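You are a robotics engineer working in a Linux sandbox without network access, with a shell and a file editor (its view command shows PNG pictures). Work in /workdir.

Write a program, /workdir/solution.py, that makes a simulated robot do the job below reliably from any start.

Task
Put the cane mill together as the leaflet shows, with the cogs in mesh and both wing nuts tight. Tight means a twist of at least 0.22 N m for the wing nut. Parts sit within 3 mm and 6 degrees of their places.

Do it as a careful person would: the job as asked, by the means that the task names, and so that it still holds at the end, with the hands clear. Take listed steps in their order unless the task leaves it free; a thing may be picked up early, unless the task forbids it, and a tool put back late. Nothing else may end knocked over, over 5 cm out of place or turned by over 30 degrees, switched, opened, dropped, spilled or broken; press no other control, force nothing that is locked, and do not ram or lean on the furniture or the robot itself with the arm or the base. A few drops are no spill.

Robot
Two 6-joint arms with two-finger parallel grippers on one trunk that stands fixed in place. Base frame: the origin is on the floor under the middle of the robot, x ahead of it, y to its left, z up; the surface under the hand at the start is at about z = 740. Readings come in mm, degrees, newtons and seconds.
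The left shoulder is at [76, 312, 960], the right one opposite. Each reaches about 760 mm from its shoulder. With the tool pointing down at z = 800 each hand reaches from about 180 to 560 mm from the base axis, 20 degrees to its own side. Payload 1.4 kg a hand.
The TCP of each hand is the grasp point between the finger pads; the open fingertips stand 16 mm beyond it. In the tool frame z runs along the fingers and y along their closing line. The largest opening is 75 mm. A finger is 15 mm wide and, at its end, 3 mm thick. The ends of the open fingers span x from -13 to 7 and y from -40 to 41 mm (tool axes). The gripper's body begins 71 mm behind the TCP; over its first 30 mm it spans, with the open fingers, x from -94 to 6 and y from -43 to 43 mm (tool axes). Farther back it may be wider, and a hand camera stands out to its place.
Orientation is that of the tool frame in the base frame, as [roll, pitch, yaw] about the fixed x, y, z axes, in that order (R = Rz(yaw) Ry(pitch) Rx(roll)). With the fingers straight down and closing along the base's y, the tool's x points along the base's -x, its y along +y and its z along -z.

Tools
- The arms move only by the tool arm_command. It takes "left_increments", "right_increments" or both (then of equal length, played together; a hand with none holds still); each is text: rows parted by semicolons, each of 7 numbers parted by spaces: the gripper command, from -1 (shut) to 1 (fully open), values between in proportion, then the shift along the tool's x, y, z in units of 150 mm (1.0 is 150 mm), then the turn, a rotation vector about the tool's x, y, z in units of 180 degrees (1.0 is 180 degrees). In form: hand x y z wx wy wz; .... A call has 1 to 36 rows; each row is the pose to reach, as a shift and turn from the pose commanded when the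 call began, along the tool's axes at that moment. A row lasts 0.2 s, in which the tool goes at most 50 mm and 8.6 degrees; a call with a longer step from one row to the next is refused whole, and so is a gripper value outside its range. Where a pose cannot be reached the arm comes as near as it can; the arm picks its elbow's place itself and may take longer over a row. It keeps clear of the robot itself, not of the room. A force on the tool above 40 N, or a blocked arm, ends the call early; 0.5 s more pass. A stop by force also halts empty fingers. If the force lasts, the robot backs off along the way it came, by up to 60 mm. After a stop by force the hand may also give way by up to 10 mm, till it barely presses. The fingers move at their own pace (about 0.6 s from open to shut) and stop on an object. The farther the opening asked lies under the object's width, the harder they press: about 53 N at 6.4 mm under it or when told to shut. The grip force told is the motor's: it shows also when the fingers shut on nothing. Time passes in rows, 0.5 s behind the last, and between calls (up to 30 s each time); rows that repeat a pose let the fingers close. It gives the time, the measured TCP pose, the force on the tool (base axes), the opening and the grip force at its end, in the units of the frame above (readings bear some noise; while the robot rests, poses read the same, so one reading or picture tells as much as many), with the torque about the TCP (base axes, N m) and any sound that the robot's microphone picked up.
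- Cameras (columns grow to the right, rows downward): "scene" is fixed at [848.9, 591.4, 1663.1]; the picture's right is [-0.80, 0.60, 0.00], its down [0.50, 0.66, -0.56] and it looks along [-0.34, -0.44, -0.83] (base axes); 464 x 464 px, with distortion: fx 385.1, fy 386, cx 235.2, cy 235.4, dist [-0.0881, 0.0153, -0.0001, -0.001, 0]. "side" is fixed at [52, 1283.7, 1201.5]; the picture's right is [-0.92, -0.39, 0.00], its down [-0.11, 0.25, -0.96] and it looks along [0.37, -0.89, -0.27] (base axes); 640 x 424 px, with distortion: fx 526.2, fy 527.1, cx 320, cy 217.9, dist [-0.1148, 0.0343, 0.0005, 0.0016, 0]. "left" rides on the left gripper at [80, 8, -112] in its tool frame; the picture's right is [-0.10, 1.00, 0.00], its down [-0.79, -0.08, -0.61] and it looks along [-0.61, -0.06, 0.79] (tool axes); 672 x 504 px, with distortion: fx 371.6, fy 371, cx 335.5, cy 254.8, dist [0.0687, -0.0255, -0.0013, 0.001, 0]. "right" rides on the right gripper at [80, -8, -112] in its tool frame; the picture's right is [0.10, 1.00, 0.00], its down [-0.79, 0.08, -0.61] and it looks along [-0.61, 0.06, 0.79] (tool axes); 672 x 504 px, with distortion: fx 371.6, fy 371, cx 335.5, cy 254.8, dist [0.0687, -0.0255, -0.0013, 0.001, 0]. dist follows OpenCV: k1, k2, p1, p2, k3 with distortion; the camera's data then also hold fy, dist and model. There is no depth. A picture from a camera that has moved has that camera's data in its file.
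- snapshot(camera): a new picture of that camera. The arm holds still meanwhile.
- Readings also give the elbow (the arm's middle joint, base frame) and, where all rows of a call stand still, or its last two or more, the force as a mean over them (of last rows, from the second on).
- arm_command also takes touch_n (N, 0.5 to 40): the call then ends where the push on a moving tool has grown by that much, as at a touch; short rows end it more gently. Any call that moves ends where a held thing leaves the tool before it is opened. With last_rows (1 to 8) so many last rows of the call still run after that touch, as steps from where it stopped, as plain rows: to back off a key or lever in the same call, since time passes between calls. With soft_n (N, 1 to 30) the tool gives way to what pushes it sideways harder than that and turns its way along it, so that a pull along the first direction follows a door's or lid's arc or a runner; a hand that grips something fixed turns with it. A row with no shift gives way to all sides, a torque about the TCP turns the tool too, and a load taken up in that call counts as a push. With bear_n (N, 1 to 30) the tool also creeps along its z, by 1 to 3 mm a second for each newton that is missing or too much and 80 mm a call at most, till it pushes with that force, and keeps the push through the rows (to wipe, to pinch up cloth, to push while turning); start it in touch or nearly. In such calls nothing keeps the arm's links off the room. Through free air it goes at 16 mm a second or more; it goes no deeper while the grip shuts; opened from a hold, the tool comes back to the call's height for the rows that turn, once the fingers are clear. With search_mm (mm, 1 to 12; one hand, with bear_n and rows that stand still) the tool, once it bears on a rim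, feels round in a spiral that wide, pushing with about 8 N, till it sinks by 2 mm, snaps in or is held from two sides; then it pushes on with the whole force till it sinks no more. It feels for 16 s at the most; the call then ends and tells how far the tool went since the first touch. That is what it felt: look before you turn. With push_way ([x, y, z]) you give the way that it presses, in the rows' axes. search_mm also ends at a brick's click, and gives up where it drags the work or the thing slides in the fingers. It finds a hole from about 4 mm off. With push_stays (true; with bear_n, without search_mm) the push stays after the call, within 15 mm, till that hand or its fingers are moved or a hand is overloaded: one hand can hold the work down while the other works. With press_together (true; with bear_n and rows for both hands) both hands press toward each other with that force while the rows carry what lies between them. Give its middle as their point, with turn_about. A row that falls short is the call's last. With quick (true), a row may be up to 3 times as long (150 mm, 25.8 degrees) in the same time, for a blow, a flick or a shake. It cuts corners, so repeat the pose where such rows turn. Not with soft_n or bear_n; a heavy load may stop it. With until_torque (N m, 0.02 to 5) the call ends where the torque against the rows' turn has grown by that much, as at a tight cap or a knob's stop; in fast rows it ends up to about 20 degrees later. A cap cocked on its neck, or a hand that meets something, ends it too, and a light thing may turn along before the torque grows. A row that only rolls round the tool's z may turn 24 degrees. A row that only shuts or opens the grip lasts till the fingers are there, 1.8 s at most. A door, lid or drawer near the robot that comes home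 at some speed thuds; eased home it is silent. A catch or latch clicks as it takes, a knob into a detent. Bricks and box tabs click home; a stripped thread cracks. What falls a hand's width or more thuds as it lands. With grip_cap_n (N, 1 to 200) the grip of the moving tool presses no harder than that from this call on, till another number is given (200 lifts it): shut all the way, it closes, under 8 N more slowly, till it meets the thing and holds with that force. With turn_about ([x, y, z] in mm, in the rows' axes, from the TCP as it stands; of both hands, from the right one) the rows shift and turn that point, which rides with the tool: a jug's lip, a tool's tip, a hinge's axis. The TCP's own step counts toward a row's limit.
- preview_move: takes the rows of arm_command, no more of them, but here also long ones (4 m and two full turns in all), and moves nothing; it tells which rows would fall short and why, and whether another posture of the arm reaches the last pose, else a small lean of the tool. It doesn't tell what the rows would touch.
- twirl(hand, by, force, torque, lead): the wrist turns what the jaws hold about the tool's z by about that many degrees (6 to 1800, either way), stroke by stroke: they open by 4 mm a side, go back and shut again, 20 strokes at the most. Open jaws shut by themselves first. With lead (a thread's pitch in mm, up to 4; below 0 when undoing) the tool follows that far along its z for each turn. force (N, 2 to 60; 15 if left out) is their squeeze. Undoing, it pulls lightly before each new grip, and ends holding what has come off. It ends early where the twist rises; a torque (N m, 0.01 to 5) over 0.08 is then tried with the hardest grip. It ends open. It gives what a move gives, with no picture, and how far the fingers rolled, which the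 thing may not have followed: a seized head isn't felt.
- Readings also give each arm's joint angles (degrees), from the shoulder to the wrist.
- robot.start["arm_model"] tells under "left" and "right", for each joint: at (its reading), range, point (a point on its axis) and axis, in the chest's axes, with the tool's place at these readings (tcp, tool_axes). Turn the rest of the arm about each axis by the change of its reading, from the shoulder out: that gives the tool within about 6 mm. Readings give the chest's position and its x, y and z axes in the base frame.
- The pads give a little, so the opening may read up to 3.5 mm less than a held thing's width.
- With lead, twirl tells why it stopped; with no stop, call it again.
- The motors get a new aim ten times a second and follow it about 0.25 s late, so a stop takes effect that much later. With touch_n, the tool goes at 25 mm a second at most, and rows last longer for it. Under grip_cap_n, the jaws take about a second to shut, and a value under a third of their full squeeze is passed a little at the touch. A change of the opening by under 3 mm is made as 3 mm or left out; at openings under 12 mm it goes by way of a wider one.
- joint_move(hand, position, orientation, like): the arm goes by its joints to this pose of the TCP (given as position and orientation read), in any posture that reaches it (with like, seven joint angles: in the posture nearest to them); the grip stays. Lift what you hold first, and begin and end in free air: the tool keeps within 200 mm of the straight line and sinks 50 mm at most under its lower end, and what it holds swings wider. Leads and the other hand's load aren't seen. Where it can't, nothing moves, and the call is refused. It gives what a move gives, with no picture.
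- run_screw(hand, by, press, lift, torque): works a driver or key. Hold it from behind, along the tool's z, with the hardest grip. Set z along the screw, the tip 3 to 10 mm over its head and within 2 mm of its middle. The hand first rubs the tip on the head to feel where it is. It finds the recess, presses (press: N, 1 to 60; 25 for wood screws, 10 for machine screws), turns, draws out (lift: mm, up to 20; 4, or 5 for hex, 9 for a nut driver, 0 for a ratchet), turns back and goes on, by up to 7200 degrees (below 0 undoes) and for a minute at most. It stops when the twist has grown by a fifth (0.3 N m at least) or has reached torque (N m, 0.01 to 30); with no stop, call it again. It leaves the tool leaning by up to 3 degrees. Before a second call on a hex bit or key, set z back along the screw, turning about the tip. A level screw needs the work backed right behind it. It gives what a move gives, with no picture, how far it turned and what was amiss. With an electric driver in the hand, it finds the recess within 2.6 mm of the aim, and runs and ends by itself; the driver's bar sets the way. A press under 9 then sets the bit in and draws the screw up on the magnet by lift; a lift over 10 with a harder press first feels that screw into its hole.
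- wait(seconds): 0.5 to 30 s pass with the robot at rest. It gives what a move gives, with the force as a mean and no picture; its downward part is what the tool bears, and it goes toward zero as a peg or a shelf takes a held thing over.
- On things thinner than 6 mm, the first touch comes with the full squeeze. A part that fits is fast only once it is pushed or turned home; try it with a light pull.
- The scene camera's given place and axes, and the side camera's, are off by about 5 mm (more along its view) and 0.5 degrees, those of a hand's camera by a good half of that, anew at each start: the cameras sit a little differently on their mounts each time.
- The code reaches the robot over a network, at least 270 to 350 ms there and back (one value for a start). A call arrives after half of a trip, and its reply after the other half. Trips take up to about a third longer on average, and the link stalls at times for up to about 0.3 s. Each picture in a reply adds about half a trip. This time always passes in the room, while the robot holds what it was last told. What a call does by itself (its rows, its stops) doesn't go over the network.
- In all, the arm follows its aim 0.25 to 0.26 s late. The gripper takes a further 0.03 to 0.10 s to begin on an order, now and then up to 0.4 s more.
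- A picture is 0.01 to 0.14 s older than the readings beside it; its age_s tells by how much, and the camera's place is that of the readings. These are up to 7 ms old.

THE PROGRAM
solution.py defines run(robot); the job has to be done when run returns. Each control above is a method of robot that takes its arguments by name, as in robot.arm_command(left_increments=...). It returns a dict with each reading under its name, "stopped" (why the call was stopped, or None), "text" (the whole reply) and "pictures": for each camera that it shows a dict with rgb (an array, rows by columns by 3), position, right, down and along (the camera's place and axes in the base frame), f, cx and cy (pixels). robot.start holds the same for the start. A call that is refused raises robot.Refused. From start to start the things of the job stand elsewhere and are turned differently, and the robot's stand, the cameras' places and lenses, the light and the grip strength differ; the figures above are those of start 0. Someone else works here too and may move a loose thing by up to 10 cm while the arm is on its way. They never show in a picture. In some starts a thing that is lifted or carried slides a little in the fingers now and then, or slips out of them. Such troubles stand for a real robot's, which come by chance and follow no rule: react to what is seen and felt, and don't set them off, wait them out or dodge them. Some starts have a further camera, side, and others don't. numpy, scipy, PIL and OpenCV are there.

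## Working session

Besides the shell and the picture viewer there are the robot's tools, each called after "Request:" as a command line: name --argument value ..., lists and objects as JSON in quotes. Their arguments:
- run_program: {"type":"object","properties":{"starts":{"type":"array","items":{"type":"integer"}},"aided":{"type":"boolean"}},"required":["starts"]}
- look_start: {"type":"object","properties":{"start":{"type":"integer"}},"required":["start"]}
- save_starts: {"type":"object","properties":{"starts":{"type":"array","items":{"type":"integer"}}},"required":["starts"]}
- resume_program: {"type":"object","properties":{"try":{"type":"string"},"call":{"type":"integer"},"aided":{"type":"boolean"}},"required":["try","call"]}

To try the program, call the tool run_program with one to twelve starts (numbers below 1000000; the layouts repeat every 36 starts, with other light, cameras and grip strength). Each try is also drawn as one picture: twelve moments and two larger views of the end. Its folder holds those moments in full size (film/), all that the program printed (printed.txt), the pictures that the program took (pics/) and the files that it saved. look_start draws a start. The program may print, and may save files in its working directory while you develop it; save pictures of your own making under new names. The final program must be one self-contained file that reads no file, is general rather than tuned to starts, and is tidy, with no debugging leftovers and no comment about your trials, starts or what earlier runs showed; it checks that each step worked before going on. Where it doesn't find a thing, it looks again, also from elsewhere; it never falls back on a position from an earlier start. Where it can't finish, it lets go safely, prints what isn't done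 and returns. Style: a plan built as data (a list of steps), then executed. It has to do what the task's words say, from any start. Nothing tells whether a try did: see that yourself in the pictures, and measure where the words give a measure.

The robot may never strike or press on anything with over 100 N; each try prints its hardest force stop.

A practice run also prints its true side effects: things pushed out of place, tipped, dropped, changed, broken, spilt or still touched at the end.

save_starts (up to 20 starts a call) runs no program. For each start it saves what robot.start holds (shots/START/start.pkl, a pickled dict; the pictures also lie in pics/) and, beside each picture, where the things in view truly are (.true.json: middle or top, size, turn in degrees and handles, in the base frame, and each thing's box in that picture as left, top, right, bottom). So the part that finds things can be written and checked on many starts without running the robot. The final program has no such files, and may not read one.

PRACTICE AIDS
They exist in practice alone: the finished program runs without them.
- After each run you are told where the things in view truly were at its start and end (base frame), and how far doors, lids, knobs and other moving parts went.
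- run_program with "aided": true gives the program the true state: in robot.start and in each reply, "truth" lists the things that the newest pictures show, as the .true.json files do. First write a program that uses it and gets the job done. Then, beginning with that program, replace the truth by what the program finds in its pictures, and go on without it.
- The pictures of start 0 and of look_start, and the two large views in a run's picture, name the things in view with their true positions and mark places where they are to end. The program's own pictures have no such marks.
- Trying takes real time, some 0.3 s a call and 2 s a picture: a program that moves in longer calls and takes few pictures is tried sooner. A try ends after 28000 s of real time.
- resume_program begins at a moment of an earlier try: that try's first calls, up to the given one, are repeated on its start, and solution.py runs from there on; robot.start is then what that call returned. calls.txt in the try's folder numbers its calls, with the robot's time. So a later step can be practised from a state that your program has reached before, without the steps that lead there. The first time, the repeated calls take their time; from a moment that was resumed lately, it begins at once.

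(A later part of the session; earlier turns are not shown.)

```bash
cd /workdir; cat src/c_models.py src/h_cell.py src/y_plan.py
```

```text
# ---------------------------------------------------------------------------------- the mill
# Each part's frame stands under its axis. The bed's lies on its top, in the middle hole, with
# x along the row of holes to the right and y away from the spout.

TABLE, NEAR_EDGE = 740.0, 280.0
BED_HEIGHT = 34.0
HOLES, RODS, PEGS, RECESS = (-52, 0, 52), (-112, 112), ((3, -44), (49, -44)), (-46, -54)


def roller(*top):
    tooth = [(r, side * half, z) for r, half in ((21, 2.8), (28.8, 1.6)) for side in (-1, 1) for z in (72, 81)]
    tooth += [(r, 0, z) for r in (21, 28.8) for z in (69, 84)]
    teeth = [Block(tooth @ rot_z(30 * k).T, weight=0.15) for k in range(12)]
    return Model(Round(6, 1, 16, weights=(0.5, 1, 0)), Round(22, 16, 86, weights=(1, 1, 1)), *teeth, *top)


def wing_nut():
    outline = [(6, 1.5), (6, 10), (11.3, 19.2), (18, 20.8), (21.8, 16), (20.3, 8), (15, 3)]
    wings = [Block([(side * x, y, z) for x, z in outline for y in (-2.2, 2.2)], weight=0.6, floor=11, step=1.5)
             for side in (-1, 1)]
    return Model(Round(8.2, 0, 11, weights=(0.2, 0.3, 1), step=1.5), Rim(4.45, 11, weight=2, step=1.5), *wings)


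MODELS = {
    "bed": Model(box((-145, 145), (-82, 46), (-BED_HEIGHT, 0), floor=-1, step=5),
                 Rim(22.6, 0, RECESS, step=3), *[Rim(10.6, 0, (x, 0)) for x in HOLES],
                 *[Round(4, 0, 113.5, (x, 0), weights=(0, 0.5, 1), step=4) for x in RODS],
                 *[Round(2.5, 0, 10, at, weights=(0, 0, 0)) for at in PEGS],
                 box((-51, -41), (-104, -82), (-20, -6), weight=0)),
    "leaflet": Model(Block([(x, y, z) for x in (-218, 218) for y, z in ((-85, 0), (85, 0), (0, 285))], step=8)),
    "rack": Model(box((-118, 118), (-26, 26), (0, 22), floor=1, step=5)),
    "bush": Model(Round(10, 0, 12, weights=(0.5, 1, 0), step=2), Round(14, 12, 19, weights=(1, 1, 1), step=2),
                  Rim(7, 19, weight=0.4)),
    "side roller": roller(Round(6, 86, 113, weights=(0, 1, 0.5))),
    "drive roller": roller(Round(6, 86, 130, weights=(0, 1, 0)),
                           box((-4.3, 4.3), (-4.3, 4.3), (130, 146), floor=131, step=2)),
    "post": Model(box((-15, 15), (-15, 15), (0, 82)), Rim(4.8, 82)),
    "beam": Model(box((-130, 130), (-22, 22), (0, 18), step=4),
                  *[Rim(10.6, 18, (x, 0)) for x in HOLES], *[Rim(4.7, 18, (x, 0)) for x in RODS]),
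    "guide": Model(box((-33, 33), (-7, 7), (0, 62))),
    "strainer": Model(Round(22, 0, 24, weights=(0.4, 1, 1)), Rim(19.2, 24)),
    "crank": Model(box((-13, 13), (-13, 13), (0, 23), step=2), box((13, 128), (-8, 8), (0, 12)),
                   Round(4, 12, 43, (118, 0))),
    "grip": Model(Round(10.9, 0, 39.5, top_radius=13.1, weights=(0.7, 1, 0), step=2),
                  Round(13.1, 39.5, 46, top_radius=7.9, weights=(0.3, 1, 1), step=2)),
    "wing nut": wing_nut(),
}

# The turn after which a thing is the same again; round things are left out.
PERIODS = {"bed": 360, "leaflet": 180, "rack": 180, "side roller": 30, "drive roller": 90, "post": 90,
           "beam": 180, "guide": 180, "crank": 360, "wing nut": 180}

WEIGHTS = {"side roller": 2.4, "drive roller": 2.6, "beam": 4.7, "post": 0.5, "guide": 0.7, "crank": 0.6}      # newtons


def stance(kind, about_y, about_x=0):
    """The pose in which a thing that is tipped over by these angles rests on the level z = 0."""
    R = rot_y(about_y) @ rot_x(about_x)
    return Pose((0, 0, -(MODELS[kind].corners @ R[2]).min()), R)


# The ways in which each part can rest: upright, on its side, and then any others.
STANCES = {kind: [stance(kind, *angles) for angles in ((0,), *others)] for kind, others in {
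    "bush": ((90,), (72,), (180,)), "strainer": ((90,), (180,)), "grip": ((87,),), "post": ((90,),), "beam": (),
    "side roller": ((83,),), "drive roller": ((83,),), "guide": ((0, 90), (90,)), "crank": ((0, 90), (0, -90)),
    "wing nut": ((0, 105), (180,))}.items()}

# Ranges of redness, blueness and brightness, as logarithms against the bare table.
GREEN = (-0.9, -0.25), (-0.5, 0.15), (-3, 1)
WOOD = (0.1, 0.37), (-0.46, -0.16), (-1.5, 0.6)
IRON_RED = (0.33, 0.7), (-0.5, 0.08), (-3, 0)
COLOURS = {
    "bed": GREEN, "beam": GREEN, "rack": WOOD, "post": WOOD, "side roller": IRON_RED, "drive roller": IRON_RED,
    "leaflet": ((-0.25, -0.02), (0.02, 0.3), (0.15, 2)),
    "bush": ((-0.05, 0.55), (-1.05, -0.46), (-2, 0.8)),
    "guide": ((0.08, 0.45), (-1.5, -0.8), (-1.3, 0.6)),
    "crank": ((0.6, 1.5), (-0.3, 0.25), (-2.2, 0.3)),
    "grip": ((0.1, 0.48), (-0.33, 0.08), (-3, -0.7)),
    "strainer": ((-0.22, 0.04), (-0.06, 0.25), (-2, -0.35)),
    "wing nut": ((-0.25, 0.12), (-0.2, 0.25), (-4, 2)),
}

# ---------------------------------------------------------------------------------- the hands
# A finger's sections are (z, least x, greatest x, thickness) in the tool's frame.

FINGER = ((15.5, -6, 6, 2.6), (6.7, -13, 6.6, 4.2), (-11.5, -29, 6.7, 7.4), (-31, -46, 7, 15),
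          (-52, -78, 7, 24), (-71, -94, 7, 24))
FINGER_LINES = (((7.2, 2.7, 13.6), (7.3, 7.3, -12.7), (7.5, 9.6, -19.7), (7.6, 14.6, -31.7), (7.6, 23.4, -52.7)),
                ((-5.3, 0.25, 13.1), (-12.1, 0.1, 5.4), (-23.9, 0.55, -8.1), (-38.9, 1.55, -25.1)),
                ((6.4, 0.3, 14.1), (6.4, 1.7, 14.1)))
PALM = box((-94, 7), (-43, 43), (-101, -71), weight=0)
WRIST = Model(box((-85, 0), (-40, 40), (-210, -101), weight=0), box((0, 106), (-30, 30), (-140, -97), weight=0))
FOREARM = Model(box((-60, 60), (-48, 48), (0, 300), weight=0))


@functools.lru_cache(None)
def hand_model(opening):
    return Model(PALM, *[Block([(x, side * (opening / 2 + y), z) for z, *xs, thickness in sections
                                for x in xs for y in (0, thickness)], weight=0)
                         for side in (-1, 1) for sections in (FINGER[:3], FINGER[2:])])


def finger_outline(opening):
    return Model(PALM, *[Wire([(x, side * (opening / 2 + y), z) for x, y, z in line], step=1.5)
                         for side in (-1, 1) for line in FINGER_LINES])


def beads(a, b, radius):
    """Balls (x, y, z, radius) that fill a rod from a to b."""
    count = int(norm(np.subtract(b, a)) / (0.7 * radius)) + 2
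    return np.c_[np.linspace(a, b, count), np.full(count, radius)]


@functools.lru_cache(None)
def hand_balls(opening, side):
    fingers = Model(*hand_model(opening).solids[1:])
    fine, coarse = fingers.skin(4.5), hand_model(opening).skin(7.5)
    points = np.vstack([fine[fine[:, 2] > -20], coarse[coarse[:, 2] <= -20]])
    return np.vstack([np.c_[points, np.zeros(len(points))], beads((-44, 0, -125), (-44, 0, -170), 35),
                      beads((-10, 0, -125), (70, 8 * side, -122), 12), [(85, 8 * side, -118, 21)]])


# ------------------------------------------------------------------------------ the workplace

LANDMARKS = ("post", "guide", "beam")


class Cell:
    """Both arms and all that stands on the table: safe ways to move, and looking at things."""

    def __init__(self, robot):
        self.robot, self.things, self.missing, self.bed, self.built = robot, [], [], None, {}
        self.dice = np.random.default_rng(0)
        self.arms = {name: Arm(robot, name) for name in ("left", "right")}

    def other(self, arm):
        return self.arms["right" if arm.side > 0 else "left"]

    def nearest(self, point):
        return self.arms["left" if point[1] > 0 else "right"]

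    def loose(self, kind):
        """The things of this kind that are not built in yet."""
        return [thing for thing in self.things if thing.kind == kind and not thing.seat]

    def besides(self, *things):
        return [thing for thing in self.things if thing not in things]

    def clearances(self, arm, postures, obstacles=None, opening=None, load=None, tips=True):
        """For each posture, how near the arm and its load come to the obstacles (40 mm at the most).

        Without tips, the ends of the fingers count as 6 mm higher: they may come close to what is under them.
        """
        balls = [arm.balls(posture, arm.width if opening is None else opening, load) for posture in postures]
        centres, radii = np.array([ball[0] for ball in balls]), balls[0][1]
        if not tips:
            for ball, posture in zip(centres, postures):
                ends = np.linalg.norm(ball - arm.tool_at(posture).p, axis=1) < 55
                ball[ends, 2] = np.maximum(ball[ends, 2], ball[ends, 2].min() + 6)
        gaps = np.minimum(centres[..., 2] - radii - TABLE, 40)
        reach = (radii + 40)[:, None]
        low, high = centres - reach, centres + reach
        lowest, highest = low.min((0, 1)), high.max((0, 1))
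        for thing in self.besides(arm.held) + self.other(arm).limbs() if obstacles is None else obstacles:
            corners = thing.pose(thing.model.corners)
            least, most = corners.min(0), corners.max(0)
            if (lowest < most).all() and (highest > least).all():
                near = (low < most).all(2) & (high > least).all(2)
                apart = thing.model.gaps(thing.pose.inv()(centres[near])) - np.broadcast_to(radii, near.shape)[near]
                gaps[near] = np.minimum(gaps[near], apart)
        return gaps.min(1)

    def way_out(self, arm, pose, opening=None):
        """The nearest pose with room all round, from which a straight slide leads to this one."""
        load, things = arm.load(), self.besides(arm.held)
        shifts = [vec(0, 0, rise) for rise in (0, 15, 30, 50, 75)]
        shifts += [rot_z(turned) @ vec(aside, 0, rise) for turned in range(0, 360, 45)
                   for aside, rise in ((18, 12), (36, 12), (56, 15))]
        found = []
        for shift in sorted(shifts, key=lambda shift: norm(shift * (1.3, 1.3, 1))):
            if arm.room(pose.shifted(shift)) > -2:
                postures = [arm.posture_for(pose.shifted(share * shift)) for share in np.linspace(0, 1, 5)]
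                gaps = self.clearances(arm, postures, things, opening, load)
                if gaps.min() > min(gaps[0], 6) - 1:
                    found.append((gaps[-1] - 0.05 * norm(shift), shift))
                    if gaps[-1] > 16:
                        break
        return pose.shifted(max(found, key=lambda way: way[0])[1]) if found else pose

    def route(self, arm, goal, margin, opening):
        """The corners of a short way to the goal posture that keeps this far from everything, or None."""
        load, ends = arm.load(), np.array([arm.posture, goal])
        end_places = np.array([arm.tool_at(end).p for end in ends])
        end_gaps = self.clearances(arm, ends, None, opening, load)

        def free(postures):
            away = np.linalg.norm([arm.tool_at(posture).p - end_places for posture in postures], axis=2)
            needed = np.minimum((end_gaps - 3 + away * margin / 200).min(1), margin)
            return self.clearances(arm, postures, None, opening, load) >= needed

        @functools.lru_cache(None)
        def clear(i, j):
            count = 3 + int(np.abs((corners[j] - corners[i]) * (9, 9, 7, 4, 3, 2)).sum() / 16)
            postures = np.linspace(corners[i], corners[j], count)
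            return all(free(some).all() for some in (postures[count // 2::count], postures[::3], postures[1::3], postures[2::3]))

        shifts = [(0, 0, 30), (0, 0, 70), (0, 0, 130), (-70, 0, 20), (-70, 0, 90), (0, -50 * arm.side, 60), (0, 50 * arm.side, 60)]
        corners = [*ends, *[arm.posture_for(arm.tool_at(end).shifted(shift)) for end in ends for shift in shifts]]
        corners += [ends[0] + share * (goal - ends[0]) + (0, -back, bend, level * (back - bend), 0, 0)
                    for share, level in ((0, 1), (0.3, 0.6), (0.5, 0.6), (0.7, 0.6), (1, 1))
                    for back, bend in ((8, 0), (18, 4), (30, 14), (45, 22))]
        corners += [corner + self.dice.normal(0, (10, 8, 12, 20, 15, 25)) for corner in corners * (margin < 20) * 2]
        corners = np.clip(corners, np.minimum(LOWEST, ends.min(0)), np.maximum(HIGHEST, ends.max(0)))
        if clear(0, 1):
            return corners[1:2]
        efforts = np.abs((corners[:, None] - corners) * (1.4, 1.6, 1.2, 1, 1, 1)).max(2) + 6
        efforts[:, ~free(corners)] = np.inf
        for _ in range(600):
            before, way = dijkstra(efforts, indices=0, return_predecessors=True)[1], [1]
            if before[1] < 0:
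                break
            while way[0]:
                way.insert(0, before[way[0]])
            blocked = next((leg for leg in zip(way, way[1:]) if not clear(*leg)), None)
            if blocked is None:
                return corners[way[1:]]
            efforts[blocked] = np.inf
        return None

    def withdraw(self, arm):
        """Slides the hand out to where it has room."""
        for _ in range(3):
            out = self.way_out(arm, arm.tool)
            if norm(out.p - arm.tool.p) < 1:
                break
            arm.slide(out, 50, learn=False)

    def make_way(self, arm, poses):
        """Sends the other arm off if it is where this one has to go."""
        postures, other = [arm.posture_for(pose) for pose in poses], self.other(arm)
        free = self.clearances(arm, postures, [], load=arm.load())
        if (self.clearances(arm, postures, other.limbs(), load=arm.load()) < np.minimum(free, 30)).any():
            self.park(other)

    def move(self, arm, pose, margins=(24, 14), **options):
        """Takes the hand to the pose round all that is in the way; tells whether there was a way."""
        self.withdraw(arm)
        arm.fix, arm.watching = Pose(), False
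        for margin in margins:
            corners = self.route(arm, arm.posture_for(pose), margin, max(arm.width, options.get("opening", 0)))
            if corners is not None:
                stopped = arm.travel(corners, pace=0.8 if arm.held else 1.0, **options)
                if stopped:
                    raise Trouble(f"the {arm.name} arm was stopped: {stopped}")
                return True
        return False

    def go(self, arm, pose, **options):
        """The same, with the other arm sent off if need be."""
        self.make_way(arm, [pose])
        if not self.move(arm, pose, (24,), **options):
            self.park(self.other(arm))
            if not self.move(arm, pose, (24, 14, 8), **options):
                raise Trouble(f"there is no clear way for the {arm.name} arm")

    def park(self, arm):
        """Takes the arm out of the other one's way."""
        if arm.side * arm.tool.p[1] < 330:
            self.move(arm, Pose((370, 400 * arm.side, TABLE + 230), aimed(0, 5)), (24, 14, 8))
        arm.watching = False

    def picture(self, arm):
        """A new view from this hand, in which the other arm is known to hide things."""
        view = arm.snapshot()
        view.screens += [(limb.model, view.pose.inv() @ limb.pose, 3) for limb in self.other(arm).limbs()]
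        return view

    def face(self, arm, point, distance, pitch, swing=0.0):
        """A view of the point, as nearly from this distance and side as is safe."""
        self.park(self.other(arm))
        changes = itertools.product((0, 20, -20, 45, -45), (0, 10, -10, 20, 35), (0, 0.15, 0.3, 0.6, -0.2))
        for more_swing, more_pitch, farther in sorted(changes, key=lambda c: norm(np.multiply(c, (1, 1.5, 120)))):
            pose = arm.facing(point, distance * (1 + farther), pitch + more_pitch, swing + more_swing)
            if arm.room(pose) > 2 and self.clearances(arm, [arm.posture_for(pose)])[0] > 25:
                self.go(arm, pose, rest=2)
                return self.look(arm)[0] if self.bed else self.picture(arm)
        raise Trouble(f"the {arm.name} camera cannot get a view")

    def watch(self, arm, poses, sights):
        """Places the other hand's camera where it shows the sights (things) while this arm goes to the poses."""
        eye = self.other(arm)
        limbs = [limb for pose in [*poses, arm.tool] for limb in arm.limbs(arm.posture_for(pose))]
        scene, view = self.besides(arm.held) + limbs[:3], View(eye.first_picture)
        view.screens = [(hand_model(75), eye.mount.inv(), 1.5)]
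        middle = np.mean([thing.pose(thing.model.middle) for thing in sights], 0)

        def worth(pose):
            view.pose = pose @ eye.mount
            seen = [visible_edges(view, thing, scene)[2].sum() + 2 for thing in [self.bed, *sights]]
            return np.exp(np.log(seen).mean()) / norm(view.pose.p - middle) ** 1.5

        def clear(pose):
            return self.clearances(eye, [eye.posture_for(pose)], self.things + limbs, 75)[0] > 35

        places = [eye.facing(middle, distance, pitch, swing) for distance in (230, 270, 320, 380)
                  for pitch in range(5, 60, 10) for swing in (-60, -40, -20, 0, 20, 40, 60)]
        ranked = sorted((pose for pose in places if eye.room(pose) > 3), key=worth, reverse=True)
        best = next(filter(clear, ranked), None)
        if best is None:
            self.park(eye)
        elif not (eye.watching and clear(eye.tool) and worth(eye.tool) > 0.7 * worth(best)):
            eye.watching = self.move(eye, best, opening=75, rest=2)

    def look(self, arm, unsure=None):
        """Takes pictures at the mill and corrects by them the poses of the hands and of the held thing.

        Also corrects those of the unsure things, each within its spread.
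        """
        arms, held, unsure = [arm] + [self.other(arm)] * self.other(arm).watching, arm.held, dict(unsure or {})
        views = [self.picture(one) for one in arms]
        marks = [self.bed] + [thing for thing in self.things if thing.seat and thing.kind in LANDMARKS]
        cameras = {view: loose(3, 3, 3, 0.5, 0.5, 0.5) for view in views}
        if held:
            held.pose = arm.tool @ arm.grasp
            cameras[held] = loose(0, 0, 0, 0, 0, 0)
        fit(views, marks, self.things, cameras, (8, 6, 4, 3, 2, 1.5), held)
        if held:
            find_slide(views, held, self.things, arm.tool.R)
            unsure[held] = loose(1.2, 0.5, 1.2, 0.3, 1.5, 1, axes=arm.tool.R)
        marks += [thing for thing in unsure if thing not in marks]
        fit(views, marks, self.things, cameras | unsure, (4, 3, 3, 2, 2, 1.5, 1, 1, 1), held)
        for one, view in zip(arms, views):
            one.correct(view)
        if held:
            arm.grasp = arm.tool.inv() @ held.pose
        return views


def find_slide(views, thing, scene, tool_axes):
    """Moves a held thing to where the views show it, if it has slid or swung in the fingers."""
    start, found = thing.pose, []
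    for drop, reach in ((0, 2), (4, 8), (18, 10)):
        thing.pose = start.shifted(-drop * UP)
        scope = np.c_[np.r_[reach * UP, 0, 0, 0], np.r_[np.cross(tool_axes[:, 1], UP) * (1 + reach / 4), 0, 0, 0],
                      np.r_[0, 0, 0, tool_axes[:, 1] * (1 + reach / 2)]]
        score = search(views, thing, scene, scope, (6, 4, 2) if drop else (4, 2))
        found.append((score - 0.06 * (drop > 0), thing.pose if drop else start))
    thing.pose = max(found, key=lambda pair: pair[0])[1]


# ---------------------------------------------------------------------------------- the plan

LEFT, MIDDLE, RIGHT = HOLES
LEFT_ROD, RIGHT_ROD = RODS
PLAN = [
    Step("strainer", fit_part, "strainer", upright(*RECESS, -9), 9, let_go=3),
    Step("left lower bush", fit_part, "bush", upright(LEFT, 0, -11.3), 11.3, let_go=4),
    Step("middle lower bush", fit_part, "bush", upright(MIDDLE, 0, -11.3), 11.3, let_go=4),
    Step("right lower bush", fit_part, "bush", upright(RIGHT, 0, -11.3), 11.3, let_go=4),
    Step("right post", fit_part, "post", upright(RIGHT_ROD, 0, 0), 114),
    Step("left post", fit_part, "post", upright(LEFT_ROD, 0, 0), 114),
    Step("right roller", fit_part, "side roller", upright(RIGHT, 0, -8, 15), 15, ("right lower bush",)),
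    Step("drive roller", fit_part, "drive roller", upright(MIDDLE, 0, -8), 15, ("middle lower bush",), via=(-9, 0, 0)),
    Step("left roller", fit_part, "side roller", upright(LEFT, 0, -8, 15), 15, ("left lower bush",), via=(-7, 0, 0)),
    Step("left post square", square_up, "post", upright(LEFT_ROD, 0, 0), onto=("left post",), hands=("left",)),
    Step("right post square", square_up, "post", upright(RIGHT_ROD, 0, 0), onto=("right post",), hands=("right",)),
    Step("guide", fit_part, "guide", upright(26, -44, 0), 10),
    Step("beam", fit_part, "beam", upright(0, 0, 82), 32, via=(0, 0, 56)),
    Step("right wing nut", fit_part, "wing nut", upright(RIGHT_ROD, 0, 107.5, 160), 6.5, twist=90, hands=("right",)),
    Step("right wing nut tight", tighten, "wing nut", upright(RIGHT_ROD, 0, 100), onto=("right wing nut",), hands=("right",)),
    Step("left wing nut", fit_part, "wing nut", upright(LEFT_ROD, 0, 107.5, 115), 6.5, twist=90, hands=("left",)),
    Step("left wing nut tight", tighten, "wing nut", upright(LEFT_ROD, 0, 100), onto=("left wing nut",), hands=("left",)),
    Step("right upper bush", fit_part, "bush", upright(RIGHT, 0, 88.5), 16.5, ("right roller", "beam"), let_go=4),
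    Step("middle upper bush", fit_part, "bush", upright(MIDDLE, 0, 88.5), 49.5, ("drive roller", "beam"), let_go=4),
    Step("left upper bush", fit_part, "bush", upright(LEFT, 0, 88.5), 16.5, ("left roller", "beam"), let_go=4),
    Step("crank", fit_part, "crank", upright(MIDDLE, 0, 122), 16, ("drive roller",)),
    Step("crank square", square_up, "crank", upright(MIDDLE, 0, 122), onto=("crank",), hands=("right",)),
    Step("grip", fit_part, "grip", upright(118, 0, 134), 31, ("crank",)),
    Step("crank still square", square_up, "crank", upright(MIDDLE, 0, 122), onto=("crank", "grip"), hands=("right",)),
]


def undone(cell):
    return [step for step in PLAN if step.name not in cell.built]


def carry_out(cell, step):
    """Tries one step. After a trouble it frees the hands; a step whose part has gone astray counts as not done."""
    try:
        find_missing(cell)
        cell.built[step.name] = step.work(cell, step)
    except (Trouble, cell.robot.Refused) as trouble:
        print(f"{step.name}: {trouble}")
        if isinstance(trouble, Lost):
            cell.things.remove(trouble.thing)
            cell.missing.append(trouble.thing)
            cell.built = {name: thing for name, thing in cell.built.items() if thing is not trouble.thing}
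        free_hands(cell)


def assemble(cell):
    """Works through the plan, always at its first step that is not done."""
    tries = collections.Counter()
    while undone(cell):
        step = undone(cell)[0]
        tries[step.name] += 1
        if tries[step.name] > 7:
            raise Trouble(f"the step '{step.name}' keeps failing")
        note(step.name)
        carry_out(cell, step)
        checkpoint(step.name)


def free_hands(cell):
    for arm in cell.arms.values():
        with contextlib.suppress(Trouble, cell.robot.Refused):
            if arm.held:
                set_aside(cell, arm)
            cell.withdraw(arm)


def run(robot):
    cell = Cell(robot)
    try:
        survey(cell)
        assemble(cell)
    except (Trouble, robot.Refused, ArithmeticError, ValueError) as trouble:
        print(f"Giving up: {trouble}")
    free_hands(cell)
    for arm in cell.arms.values():
        with contextlib.suppress(Trouble, robot.Refused):
            cell.park(arm)
    print("Not done: " + ", ".join(step.name for step in undone(cell)) if undone(cell) else "The cane mill is together.")
```

```bash
cd /workdir; cat src/j_grasp.py src/k_put.py src/l_relay.py src/m_nut.py
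```

```text
# ---------------------------------------------------------------------------- taking a thing

END, TIP, PAD = (0, 0, 13), (0, 0, 9), (-3, 0, 1)       # places between the fingers, in the tool's frame
SQUARE, LENGTHWISE, CROSSWISE = (0, 90, 180, 270), (0, 180), (90, 270)


class Grip(NamedTuple):
    """A way to hold a thing: its point lies at the pad, across the width. A rough one will not do for fitting."""
    point: tuple
    width: float
    pad: tuple
    headings: tuple = tuple(range(0, 360, 10))      # of the hand, in the thing's frame
    cost: float = 0.0
    rough: bool = False

    def tool(self, heading, pitch):
        """The tool's pose in the thing's frame."""
        R = aimed(heading, pitch)
        return Pose(self.point - R @ self.pad, R)


GRIPS = {
    "bush": [Grip((0, 0, 17), 28, TIP), Grip((0, 0, 2.5), 20, TIP, cost=3, rough=True)],
    "side roller": [Grip((0, 0, 104), 12, PAD)],
    "drive roller": [Grip((0, 0, 106), 12, PAD)],
    "post": [Grip((0, 0, 56), 30, PAD, SQUARE), Grip((0, 0, 68), 30, PAD, SQUARE, 1), Grip((0, 0, 60), 30, TIP, SQUARE, 3)],
    "beam": [Grip((x, 0, 11), 44, TIP, LENGTHWISE, abs(x) / 6, abs(x) > 20) for x in (0, -15, 15, -35, 35, -60, 60)],
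    "guide": [Grip((0, 0, 48), 66, PAD, CROSSWISE), Grip((0, 0, 48), 14, PAD, LENGTHWISE),
              *[Grip((0, y, 45), 66, TIP, CROSSWISE, 3, True) for y in (-4, 4)]],
    "strainer": [Grip((0, 0, 18), 44, TIP), Grip((0, 0, 21), 44, TIP, cost=1), Grip((0, 0, 8), 44, TIP, cost=3, rough=True)],
    "crank": [Grip((0, 0, 14), 26, TIP, LENGTHWISE), Grip((0, 0, 22.5), 26, TIP, CROSSWISE, 2),
              Grip((60, 0, 9), 16, TIP, LENGTHWISE, 3)],
    "grip": [Grip((0, 0, 26), 25, PAD), Grip((0, 0, 28), 25, TIP, cost=3)],
    "wing nut": [Grip((0, 0, 10), 16.4, TIP, LENGTHWISE),
                 *[Grip((0, y, 15), 43, END, CROSSWISE, 7, True) for y in (-3, 3)]],
}


class Hold(NamedTuple):
    """A plan for one hand to carry a thing: the tool in the thing's frame, and where the thing goes."""
    cost: float
    arm: Arm
    thing: Thing
    grip: Grip
    tool: Pose
    goal: Pose


def gape(width, spare):
    return min(75.0, width + 2 * spare)


def plan_hold(cell, arm, thing, start, goal, step=None):
    """The best way for this arm to carry the thing from start to the goal: a step's place, or one on the table."""
    rise, let_go = (max(step.entry, step.via[2]), step.let_go) if step else (20.0, 0.0)
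    ends, others = (start, goal.shifted(UP * let_go)), cell.besides(thing)

    @functools.lru_cache(None)
    def strain(end, grip, heading, pitch):
        tool = ends[end] @ grip.tool(heading, pitch)
        if abs(tool.R[2, 1]) > 0.12 or tool.R[2, 2] > -0.3 or tool.R[2, 0] > 0.65:
            return np.inf
        *_, lean, roll = unchain(tool.shifted(-arm.shoulder))
        if abs(roll) > HIGHEST[5] + 5:
            return np.inf
        room = min(arm.room(tool.shifted(UP * height)) for height in (0, rise + 18 - let_go if end else 50))
        return np.inf if room < 1 else 30 / (room + 1) + abs(roll) / 40 + abs(lean) / 25 + 2.2 * abs(tool.R[2, 0] / tool.R[2, 2])

    @functools.lru_cache(None)
    def squeeze(end, grip, heading, pitch):
        balls, tool = hand_balls(2 * round(gape(grip.width, 5) / 2), arm.side), grip.tool(heading, pitch)
        if (thing.model.gaps(tool(balls[:, :3])) - balls[:, 3] - 6 * (balls[:, 2] < -60)).min() < 1:
            return np.inf
        postures = [arm.posture_for((ends[end] @ tool).shifted(UP * height)) for height in (0, 12, 25, 45)]
        opening = gape(grip.width, 4 if end else 8)
        gap = cell.clearances(arm, postures, others, opening, tips=False).min()
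        return np.inf if gap < 1.5 or cell.clearances(arm, postures[:1], others, opening)[0] < -2 else 24 / min(gap, 12) - 2

    ways, period = [], PERIODS.get(thing.kind, 10)
    grips = [grip for grip in GRIPS[thing.kind] if not (step and grip.rough)]
    for grip, pitch in itertools.product(grips, range(-180, 180, 5)):
        for heading in grip.headings:
            first = grip.cost + strain(0, grip, heading, pitch)
            for spin in range(0, 360, period) if first < np.inf else ():
                cost = first + strain(1, grip, (heading + spin) % 360, pitch)
                ways += [(cost, grip, heading, pitch, spin)] * int(cost < np.inf)
    best, least = None, np.inf
    for cost, grip, heading, pitch, spin in sorted(ways, key=lambda way: way[0]):
        if cost < least:
            cost += squeeze(0, grip, heading, pitch)
        if cost < least:
            cost += squeeze(1, grip, (heading + spin) % 360, pitch)
        if cost < least:
            best, least = Hold(cost, arm, thing, grip, grip.tool(heading, pitch), goal @ upright(0, 0, 0, spin)), cost
    return best


def cheapest(holds):
    return min(filter(None, holds), key=lambda hold: hold.cost, default=None)


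def close_on(arm, goal):
    """From just over it, brings the open fingers to the goal pose."""
    arm.aim(TIP, goal, 1.5)
    for short in (2.0, 0.3, 0.0):
        if arm.tool(TIP)[2] - goal(TIP)[2] > 1.3:
            arm.sink(TIP, goal(TIP)[2] + short, free=short > 1)


def seize(cell, hold):
    """Goes over the thing, looks at it from near and from nearer, and grips it."""
    arm, thing, width = hold.arm, hold.thing, hold.grip.width
    others, spin = cell.besides(thing), thing.kind in PERIODS or thing.pose.tilt > 45

    def over(height):
        return (thing.pose @ hold.tool).shifted(UP * height)

    cell.make_way(arm, [over(0)])
    cell.go(arm, cell.way_out(arm, over(60), gape(width, 14)), opening=gape(width, 14), rest=2)
    support = pin_down(cell.picture(arm), thing, others, 8, 8 * spin, DEPTHS)
    note("far", support, thing.pose.p)
    if support < 0.27:
        raise Lost(thing, "is not where it was")
    arm.slide(over(25), opening=gape(width, 8), rest=2)
    nearer = pin_down(cell.picture(arm), thing, others, 4, 3 * spin, DEPTHS[:3])
    note("near", nearer, thing.pose.p)
    if nearer < 0.45 * support:
        raise Lost(thing, "has been moved")
    arm.slide(over(10), 40, rest=2)
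    close_on(arm, over(0))
    grasp = arm.tool.inv() @ thing.pose
    arm.grip(0, grip_cap_n=200)
    if abs(arm.width - width + 1) > 3.5:
        arm.slacken(gape(max(width, arm.width), 8))
        arm.slide(over(60), 40, learn=False)
        raise Lost(thing, "was missed by the fingers")
    point = grasp(hold.grip.point)
    if len(hold.grip.headings) <= len(SQUARE):
        grasp = grasp.turned_about(point, turn(np.degrees(np.cross(grasp.R @ hold.tool.R[:, 1], (0, 1, 0)))))
    arm.held, arm.grasp, arm.span = thing, grasp.shifted((0, -point[1], 0)), arm.width


def lift(cell, arm):
    """Raises the held thing straight up until it is free of all others."""
    others, skin = cell.besides(arm.held), arm.tool(arm.load())
    for rise in (48, 70, 100, 130):
        if min(other.model.gaps(other.pose.inv()(skin + UP * rise)).min() for other in others) > 3:
            break
    arm.slide(arm.tool.shifted(UP * rise), 40, learn=False)


def let_go(cell, arm, pose):
    """Opens the fingers as far as there is room, and rises till the camera shows the thing."""
    thing, spares = arm.held, (10, 8, 6, 4)
    roomy = [cell.clearances(arm, [arm.posture], opening=gape(arm.width, spare), tips=False)[0] > 3 for spare in spares]
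    arm.held, thing.pose = None, pose
    arm.slacken(gape(arm.width, spares[np.argmax(roomy[:-1] + [True])]))
    top = thing.pose(thing.model.corners)[:, 2].max()
    arm.slide(arm.tool.shifted(UP * max(top + 30 - arm.tool.p[2], 25)), 50, rest=2, learn=False)


# ----------------------------------------------------------------------------- fitting a part

class Step(NamedTuple):
    """One piece of work on one part."""
    name: str
    work: Callable
    kind: str
    place: Pose             # in the bed's frame
    entry: float = 0.0      # how far over its place the part begins to go in
    onto: tuple = ()        # the earlier steps whose parts it meets, from the first to the last
    via: tuple = (0, 0, 0)  # a point that it has to come by, counted from its place
    let_go: float = 0.0     # how far over its place it may be let go
    twist: float = 0.0      # how far it is turned to the right before it is let go
    hands: tuple = ("left", "right")


YAW_PLAY = {"post": 2.0, "side roller": 3.0, "drive roller": 1.5, "guide": 0.7, "beam": 0.3, "crank": 1.0}
TRIES = 10


def shifted_goal(cell, step, goal, which=0):
    """The goal, moved along with one of the parts that the thing has to meet."""
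    if not step.onto:
        return goal
    part, mouth = cell.built[step.onto[which]], goal.p + UP * step.entry
    move = part.pose @ part.seat.inv()
    return goal.nudged(np.r_[(move(mouth) - mouth)[:2], 0, 0, 0, move.yaw * (step.kind == "crank")])


def receivers(cell, step):
    """The parts that the step has to meet, and how far each may have moved."""
    parts = [cell.built[name] for name in step.onto]
    return {part: loose(0.5, 0.5, 0.3, *[0.05 if part.kind == "beam" else 0.4] * 2,
                        {"beam": 0.3, "bush": 0}.get(part.kind, 3)) for part in parts}


def lowest_hold(cell, arm, goal, entry):
    """How far over the goal the hand has to let go so that it touches nothing."""
    heights = np.arange(0, entry, 1.0)[:12]
    postures = [arm.posture_for(goal.shifted(UP * height) @ arm.grasp.inv()) for height in heights]
    return heights[np.argmax(np.r_[cell.clearances(arm, postures)[:-1] > 0, True])]


def feel_in(cell, arm, step, seat, count):
    """From just over its place, lowers the held thing into it; tells whether it got to the bottom.

    Each further try aims a little to another side, and the later ones also feel round for the hole.
    """
    mouth, goal, entry = shifted_goal(cell, step, seat), shifted_goal(cell, step, seat, -1), step.entry
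    floor, outward = lowest_hold(cell, arm, goal, entry), (goal.p - arm.shoulder) * (1, 1, 0)
    offset = (0.4 * np.eye(3) + 0.7 * min(count, 2) * rot_z(137 * count - 137)) @ outward / norm(outward)

    def height():
        return (arm.tool @ arm.grasp).p[2] - goal.p[2]

    def push(force):
        return Push(-force * UP, arm.grasp.p)

    miss = arm.aim(arm.grasp.p, mouth.shifted(offset + UP * entry) @ arm.grasp.inv(), 0.7, YAW_PLAY.get(step.kind))
    note("aimed", miss, floor, mouth)
    arm.sink(arm.grasp.p, goal.p[2] + entry - 3)
    note("sunk", mouth)
    arm.press(push(5))
    note("pressed", mouth)
    if count >= 3 and count % 2 and height() > entry - 4.5:
        arm.send([arm.sent] * 2, bear_n=4, search_mm=5, push_way=list(-arm.tool.R[2]))
        note("searched", mouth)
    for again, force in enumerate((3, 6, 6)):
        if again and floor + 4 < height() < entry - 4.5:
            cell.look(arm)
            note("stuck", goal)
            arm.slide(goal.shifted(UP * (height() + 2)) @ arm.grasp.inv(), 20, learn=False)
        if floor + 2 + 2 * (again > 1) < height() < entry - 4.5:
            arm.slide(goal.shifted(UP * (floor - 2)) @ arm.grasp.inv(), 45, push=push(force), learn=False)
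            note("home", goal)
    return height() < min(floor + 4, entry - 4.5) and norm(((arm.tool @ arm.grasp).p - goal.p)[:2]) < 7


def bring(cell, arm, step, goal):
    """Carries the held thing to over its goal, with the other hand's camera looking on."""
    via = cell.bed.pose.R @ (*step.via[:2], max(step.via[2], step.entry))
    ends = [goal.shifted(shift) @ arm.grasp.inv() for shift in (via + 22 * UP, 0 * UP)]
    cell.make_way(arm, ends)
    cell.go(arm, cell.way_out(arm, ends[0]), rest=2)
    cell.watch(arm, ends, [Thing(step.kind, goal.shifted(UP * (step.entry + 10))), *receivers(cell, step)])
    cell.look(arm)
    note("staged", goal)
    near = shifted_goal(cell, step, goal).shifted(via + 12 * UP) @ arm.grasp.inv()
    if any(step.via) or norm((arm.tool.p - near.p)[:2]) > 10:
        arm.slide(near, 30, rest=2, learn=False)


def in_place(cell, step, thing):
    """Whether the thing sits in the step's place; how it is turned counts where pegs or rods decide that."""
    miss = thing.pose.minus(shifted_goal(cell, step, cell.bed.pose @ step.place, -1))
    if step.twist:
        miss[2] = max(miss[2], 0) if miss[2] > -10 else miss[2]
    return (norm(miss[:3]) < 3.5 and thing.pose.tilt < 6
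            and (thing.kind not in ("guide", "beam") or abs(wrap(miss[5], 180)) < 5))


def check_seat(cell, arm, thing, entry):
    """Looks where the thing that the arm has let go has come to rest."""
    views, goal, found = cell.look(arm), thing.pose, []
    for rise, aside in ((0, 0), (4, 0), (8, 0), (entry, 0), (0, 18), (entry, 12)):
        thing.pose = goal.shifted(UP * rise)
        if aside:
            search(views, thing, cell.things, loose(aside, aside, 0, 0, 0, 10 * (thing.kind in PERIODS)), (10, 6, 4, 2))
        fit(views, [thing], cell.things, {thing: loose(1, 1, 2, 1, 1, 3 * (thing.kind in PERIODS))}, (4, 3, 2, 1.5, 1, 1))
        found.append((edge_support(views, thing, cell.things)[0] - 0.08 * (rise + aside > 0), thing.pose))
    support, thing.pose = max(found, key=lambda pair: pair[0])
    note("left", thing.pose.minus(goal), tuple(pair[0] for pair in found))
    if support < 0.36:
        thing.pose = goal
        raise Lost(thing, "is not to be seen in its place")


def put(cell, arm, step, seat):
    """Carries the held thing to its seat, fits it there, lets go and looks how it sits."""
    thing = arm.held
    bring(cell, arm, step, seat)
    for count in range(TRIES):
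        arm.slide(shifted_goal(cell, step, seat).shifted(UP * (step.entry + 10)) @ arm.grasp.inv(), 30, rest=2, learn=False)
        cell.look(arm, receivers(cell, step))
        note("looked", shifted_goal(cell, step, seat), *[thing.pose.minus(thing.seat) for thing in receivers(cell, step)])
        if feel_in(cell, arm, step, seat, count):
            break
        arm.slide(arm.tool.shifted(UP * (seat.p[2] + step.entry + 20 - (arm.tool @ arm.grasp).p[2])), 40, learn=False)
    else:
        raise Trouble(f"the {thing.kind} does not go into its place")
    goal = shifted_goal(cell, step, seat, -1)
    if step.twist:
        arm.follow(arm.arc(arm.tool, goal.p, -step.twist, 35), Push(-4 * UP, arm.grasp.p), learn=False)
        goal = Pose(goal.p, rot_z((arm.tool @ arm.grasp).yaw))
        note("twisted", goal)
    let_go(cell, arm, goal)
    check_seat(cell, arm, thing, step.entry)


# ------------------------------------------------------------- setting a part down on the way

def resting_places(cell, thing, stance, period):
    """Poses in this stance, turned in various ways, on free table near the middle."""
    others, skin = cell.besides(thing), thing.model.skin(9)
    spots = sorted(itertools.product(range(330, 640, 20), range(-440, 441, 40)),
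                   key=lambda spot: norm(np.subtract(spot, cell.bed.pose((0, -155, 0))[:2]) * (1.5, 1)))
    for yaw in range(0, period, 30):
        turned = upright(0, 0, TABLE, cell.bed.pose.yaw + yaw) @ stance
        for spot in spots:
            pose = turned.shifted((*(spot - turned(thing.model.middle)[:2]), 0))
            points = pose(skin)
            if points[:, 0].min() > NEAR_EDGE + 25 and all(
                    other.model.gaps(other.pose.inv()(points)).min() > 28 for other in others):
                yield pose
                break


def plan_carry(cell, step, things):
    """The next carry of one of the things, and whether it leads to the step's place or to a stop on the table.

    At a stop the thing changes hands, is turned, or is stood up by a quarter turn.
    """
    def to_place(thing, start):
        return cheapest(plan_hold(cell, cell.arms[hand], thing, start, cell.bed.pose @ step.place, step)
                        for hand in step.hands)

    direct = cheapest(to_place(thing, thing.pose) for thing in things)
    best, least = direct, direct.cost if direct else np.inf
    for stance in STANCES[step.kind][step.kind.endswith("roller"):2]:
        for thing in things if least > (60 if stance.tilt > 45 else 13) else ():
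            for stop in resting_places(cell, thing, stance, 360 if stance.tilt > 45 else PERIODS.get(thing.kind, 30)):
                onward = getattr(to_place(thing, stop), "cost", 40) + 2
                hold = onward < least and cheapest(plan_hold(cell, arm, thing, thing.pose, stop) for arm in cell.arms.values())
                if hold and onward + 0.3 * hold.cost < least:
                    best, least = hold, onward + 0.3 * hold.cost
    if not best:
        raise Trouble(f"no hand can carry the {step.kind} to its place")
    return best, best is direct


def set_down(cell, arm, goal):
    """Carries the held thing to the goal on the table and lets go of it there."""
    thing, tool = arm.held, goal @ arm.grasp.inv()
    cell.make_way(arm, [tool])
    cell.go(arm, cell.way_out(arm, tool.shifted(UP * 40)))
    arm.slide(tool.shifted(UP * 14), 50, learn=False)
    arm.slide(tool.shifted(UP * -2), 15, push=Push(-1.5 * UP), learn=False)
    note("down", goal)
    let_go(cell, arm, goal)
    support = pin_down(cell.picture(arm), thing, cell.besides(thing), 8, 8, DEPTHS)
    note("rests", support, thing.pose.minus(goal))
    if support < 0.3:
        raise Lost(thing, "has not stayed where it was set down")


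def set_aside(cell, arm):
    """Frees the hand by setting what it holds on the table."""
    thing = arm.held
    for stance in STANCES[thing.kind]:
        for pose in resting_places(cell, thing, stance, 360):
            tool = pose @ arm.grasp.inv()
            if arm.room(tool) > 3 and cell.clearances(arm, [arm.posture_for(tool)], cell.besides(thing), 75)[0] > 0:
                return set_down(cell, arm, pose)


def fit_part(cell, step):
    """Builds in a part of the step's kind. One that has been dropped is taken first."""
    for _ in range(7):
        things = sorted(cell.loose(step.kind), key=lambda thing: thing.pose.p[0])
        for thing in things:
            if in_place(cell, step, thing):
                seat, period = cell.bed.pose @ step.place, PERIODS.get(thing.kind, 1)
                thing.seat = seat @ upright(0, 0, 0, period * round((thing.pose.yaw - seat.yaw) / period))
                if thing.kind in LANDMARKS:
                    thing.pose = upright(*(thing.pose.p + seat.p)[:2] / 2, seat.p[2], thing.pose.yaw)
                return thing
        strays = [thing for thing in things if thing.pose.tilt > 10 or thing.pose.p[2] > TABLE + 12]
        hold, direct = plan_carry(cell, step, strays or things[:3])
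        note("plan", direct, hold.arm.name, hold.cost, (hold.goal @ hold.tool).R[:, 2] * 10, hold.grip.point)
        seize(cell, hold)
        lift(cell, hold.arm)
        note("took", hold.arm.width, np.array(hold.arm.reply[hold.arm.name + "_wrist_force"]), hold.arm.grasp.inv().p - hold.tool.p)
        checkpoint(step.name + "_held", goal=hold.goal)
        if direct:
            put(cell, hold.arm, step, hold.goal)
        else:
            set_down(cell, hold.arm, hold.goal)
    raise Trouble(f"the {step.kind} cannot be brought to its place")


# ------------------------------------------------------------------- turning a part in its place

def find_turn(views, thing, scene, spins):
    """Fits a thing that may have turned about its axis by one of these angles; returns how well it shows."""
    start, found = thing.pose, []
    for spin in spins:
        thing.pose = start @ upright(0, 0, 0, spin)
        fit(views, [thing], scene, {thing: loose(0.6, 0.6, 1, 0, 0, 8)}, (6, 4, 3, 2, 1.5, 1))
        found.append((edge_support(views, thing, scene)[0] - 0.0005 * abs(spin), thing.pose))
        if found[-1][0] > 0.6:
            break
    support, thing.pose = max(found, key=lambda pair: pair[0])
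    return support


def square_up(cell, step):
    """Looks how a part that is built in is turned, and turns it till it stands as the leaflet shows."""
    thing, riders = cell.built[step.onto[0]], [cell.built[name] for name in step.onto[1:]]
    seat, period = cell.bed.pose @ step.place, PERIODS[step.kind]
    spins = sorted(range(-min(period // 2, 60), min(period // 2, 60) + 1, 3 if period > 180 else 15), key=abs)
    for swing in (0, 30, -30, 15, -15):
        before = thing.pose
        view = cell.face(cell.arms[step.hands[0]], thing.pose(thing.model.middle), 230, 20, swing)
        support = find_turn([view], thing, cell.besides(*riders), spins)
        angle = wrap(seat.yaw - thing.pose.yaw, period)
        note("square", support, angle)
        if support < 0.3:
            thing.pose = before
            continue
        for rider in riders:
            rider.pose = thing.pose @ before.inv() @ rider.pose
        if abs(angle) < 3:
            return thing
        hold = cheapest(plan_hold(cell, arm, thing, thing.pose, thing.pose, step) for arm in cell.arms.values())
        if not hold:
            break
        arm = hold.arm
        seize(cell, hold)
        angle = wrap(seat.yaw - (arm.tool @ arm.grasp).yaw, period)
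        arm.follow(arm.arc(arm.tool, thing.pose.p, angle, 15), learn=False)
        let_go(cell, arm, Pose(thing.pose.p, rot_z((arm.tool @ arm.grasp).yaw)))
    raise Trouble(f"the {step.kind} does not stand square")


# ---------------------------------------------------------------------- tightening a wing nut
# The hand cannot stand upright over a rod. It leans and goes round the rod, stroke by stroke.

SWEEP, THREAD = 130.0, 1.25             # degrees of the longest stroke; mm per turn
NUT_GAPE, NUT_SQUEEZE = 58.0, 16.0      # the light grip gives way if the nut seats in a quick stroke
WING_PLAY = 23.0                        # degrees that the wings can turn between fingers that hold the hub
SEATED, TIGHT = 0.3, 0.5                # N m as read, with friction: the twist that ends a stroke, and the last one


def stroke_length(wings, near_seat):
    """How far before its end a stroke begins, given how far before that end the wings point.

    Where the fingers cannot lie along the wings, they shut so that they drive the nut on, or,
    near its seat, on the ends of the wings.
    """
    wings = (wings - 30) % 180 + 30
    return wings if wings < SWEEP else wings - 84 if near_seat else SWEEP


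def tighten(cell, step):
    """Runs a wing nut down its rod, and twists it until it is tight."""
    arm, nut, axis = cell.arms[step.hands[0]], cell.built[step.onto[0]], cell.bed.pose(step.place.p)
    middle = np.degrees(np.arctan2(*(axis - arm.shoulder)[1::-1]))
    last, near_seat = middle - SWEEP / 2, False

    def height():
        return nut.pose.p[2] - axis[2]

    def hand(heading, rise=0.0):
        return upright(*axis, heading) @ Grip((0, 0, max(height() + 8.5, 10) + rise), 0, TIP).tool(0, pitch)

    def heading():
        return wrap(arm.tool.yaw + 180)

    def first():
        return last + stroke_length(nut.pose.yaw - last, near_seat)

    def twist():
        return arm.reply[arm.name + "_moment"][2]

    def go_round(goal, pace, **options):
        return arm.follow(arm.arc(hand(heading()), axis, goal - heading(), pace), learn=False, **options)

    def look():
        nut.pose = upright(*axis[:2], nut.pose.p[2], nut.pose.yaw)
        support = find_turn(cell.look(arm), nut, cell.things, (0, 15, 30, -15, 50, 70, 90, -40, -65))
        note("nut", support, nut.pose.p - axis, nut.pose.yaw, heading(), arm.tool(TIP) - axis)
        if support < 0.15:
            arm.slide(hand(middle, 30), 50, learn=False)
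            raise Lost(nut, "is not to be seen on its rod")

    def stroke():
        """Turns the gripped nut to the end of the sweep; tells whether it has come to resist."""
        start, ahead = heading(), wrap(nut.pose.yaw - heading(), 180)
        ahead = ahead if arm.width > 39 else np.clip(ahead, -WING_PLAY, WING_PLAY)
        stopped = go_round(last, 14 if near_seat else 55, until_torque=SEATED, quick=not near_seat)
        nut.pose = upright(*nut.pose.p + UP * (heading() - start) * THREAD / 360, heading() + ahead)
        note("stroke", start, ahead, heading(), arm.width, twist() * 100, stopped and stopped[20:70])
        return "torque" in (stopped or "") or twist() > TIGHT

    def holds_twist():
        arm.slacken()
        arm.grip(0, grip_cap_n=200)
        start = heading()
        for asked in np.arange(0.6, 2.5, 0.25) * TIGHT:
            arm.press(Push(twist=-asked))
            note("twist", asked * 100, heading(), arm.width, (arm.sent - arm.posture - arm.bias)[3:], np.array(arm.reply[arm.name + "_moment"]) * 100, np.array(arm.reply[arm.name + "_wrist_force"]))
            if start - heading() > 12 or arm.width < 13:
                break
            if twist() > TIGHT:
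                return True
        return False

    for pitch in range(15, 37, 2):
        if min(arm.room(hand(last + turned, 5)) for turned in (0, SWEEP)) > 6:
            break
    note("pitch", pitch, last)
    cell.other(arm).watching = False
    cell.make_way(arm, [hand(last + turned) for turned in (0, SWEEP / 2, SWEEP)])
    cell.go(arm, hand(middle, 35), opening=NUT_GAPE, rest=2)
    look()
    arm.slide(hand(middle), 30, learn=False)
    for _ in range(36):
        go_round(first(), 70, quick=True, rest=2)
        look()
        near_seat = near_seat or height() < 1.5
        if abs(first() - heading()) > 5:
            go_round(first(), 60)
        if abs(hand(0)(TIP)[2] - arm.tool(TIP)[2]) > 3:
            arm.sink(TIP, hand(0)(TIP)[2], 25)
        arm.grip(0, grip_cap_n=NUT_SQUEEZE)
        note("gripped", arm.width)
        askew = 19 < arm.width < 39
        resists = askew or stroke()
        near_seat, tight = near_seat or resists, resists and not askew and height() < 4 and holds_twist()
        arm.slacken(NUT_GAPE)
        if tight:
            break
    go_round(middle, 70)
    arm.slide(hand(middle, 35), 50, learn=False)
    if not tight:
        raise Trouble("the wing nut does not get tight")
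    return nut
```

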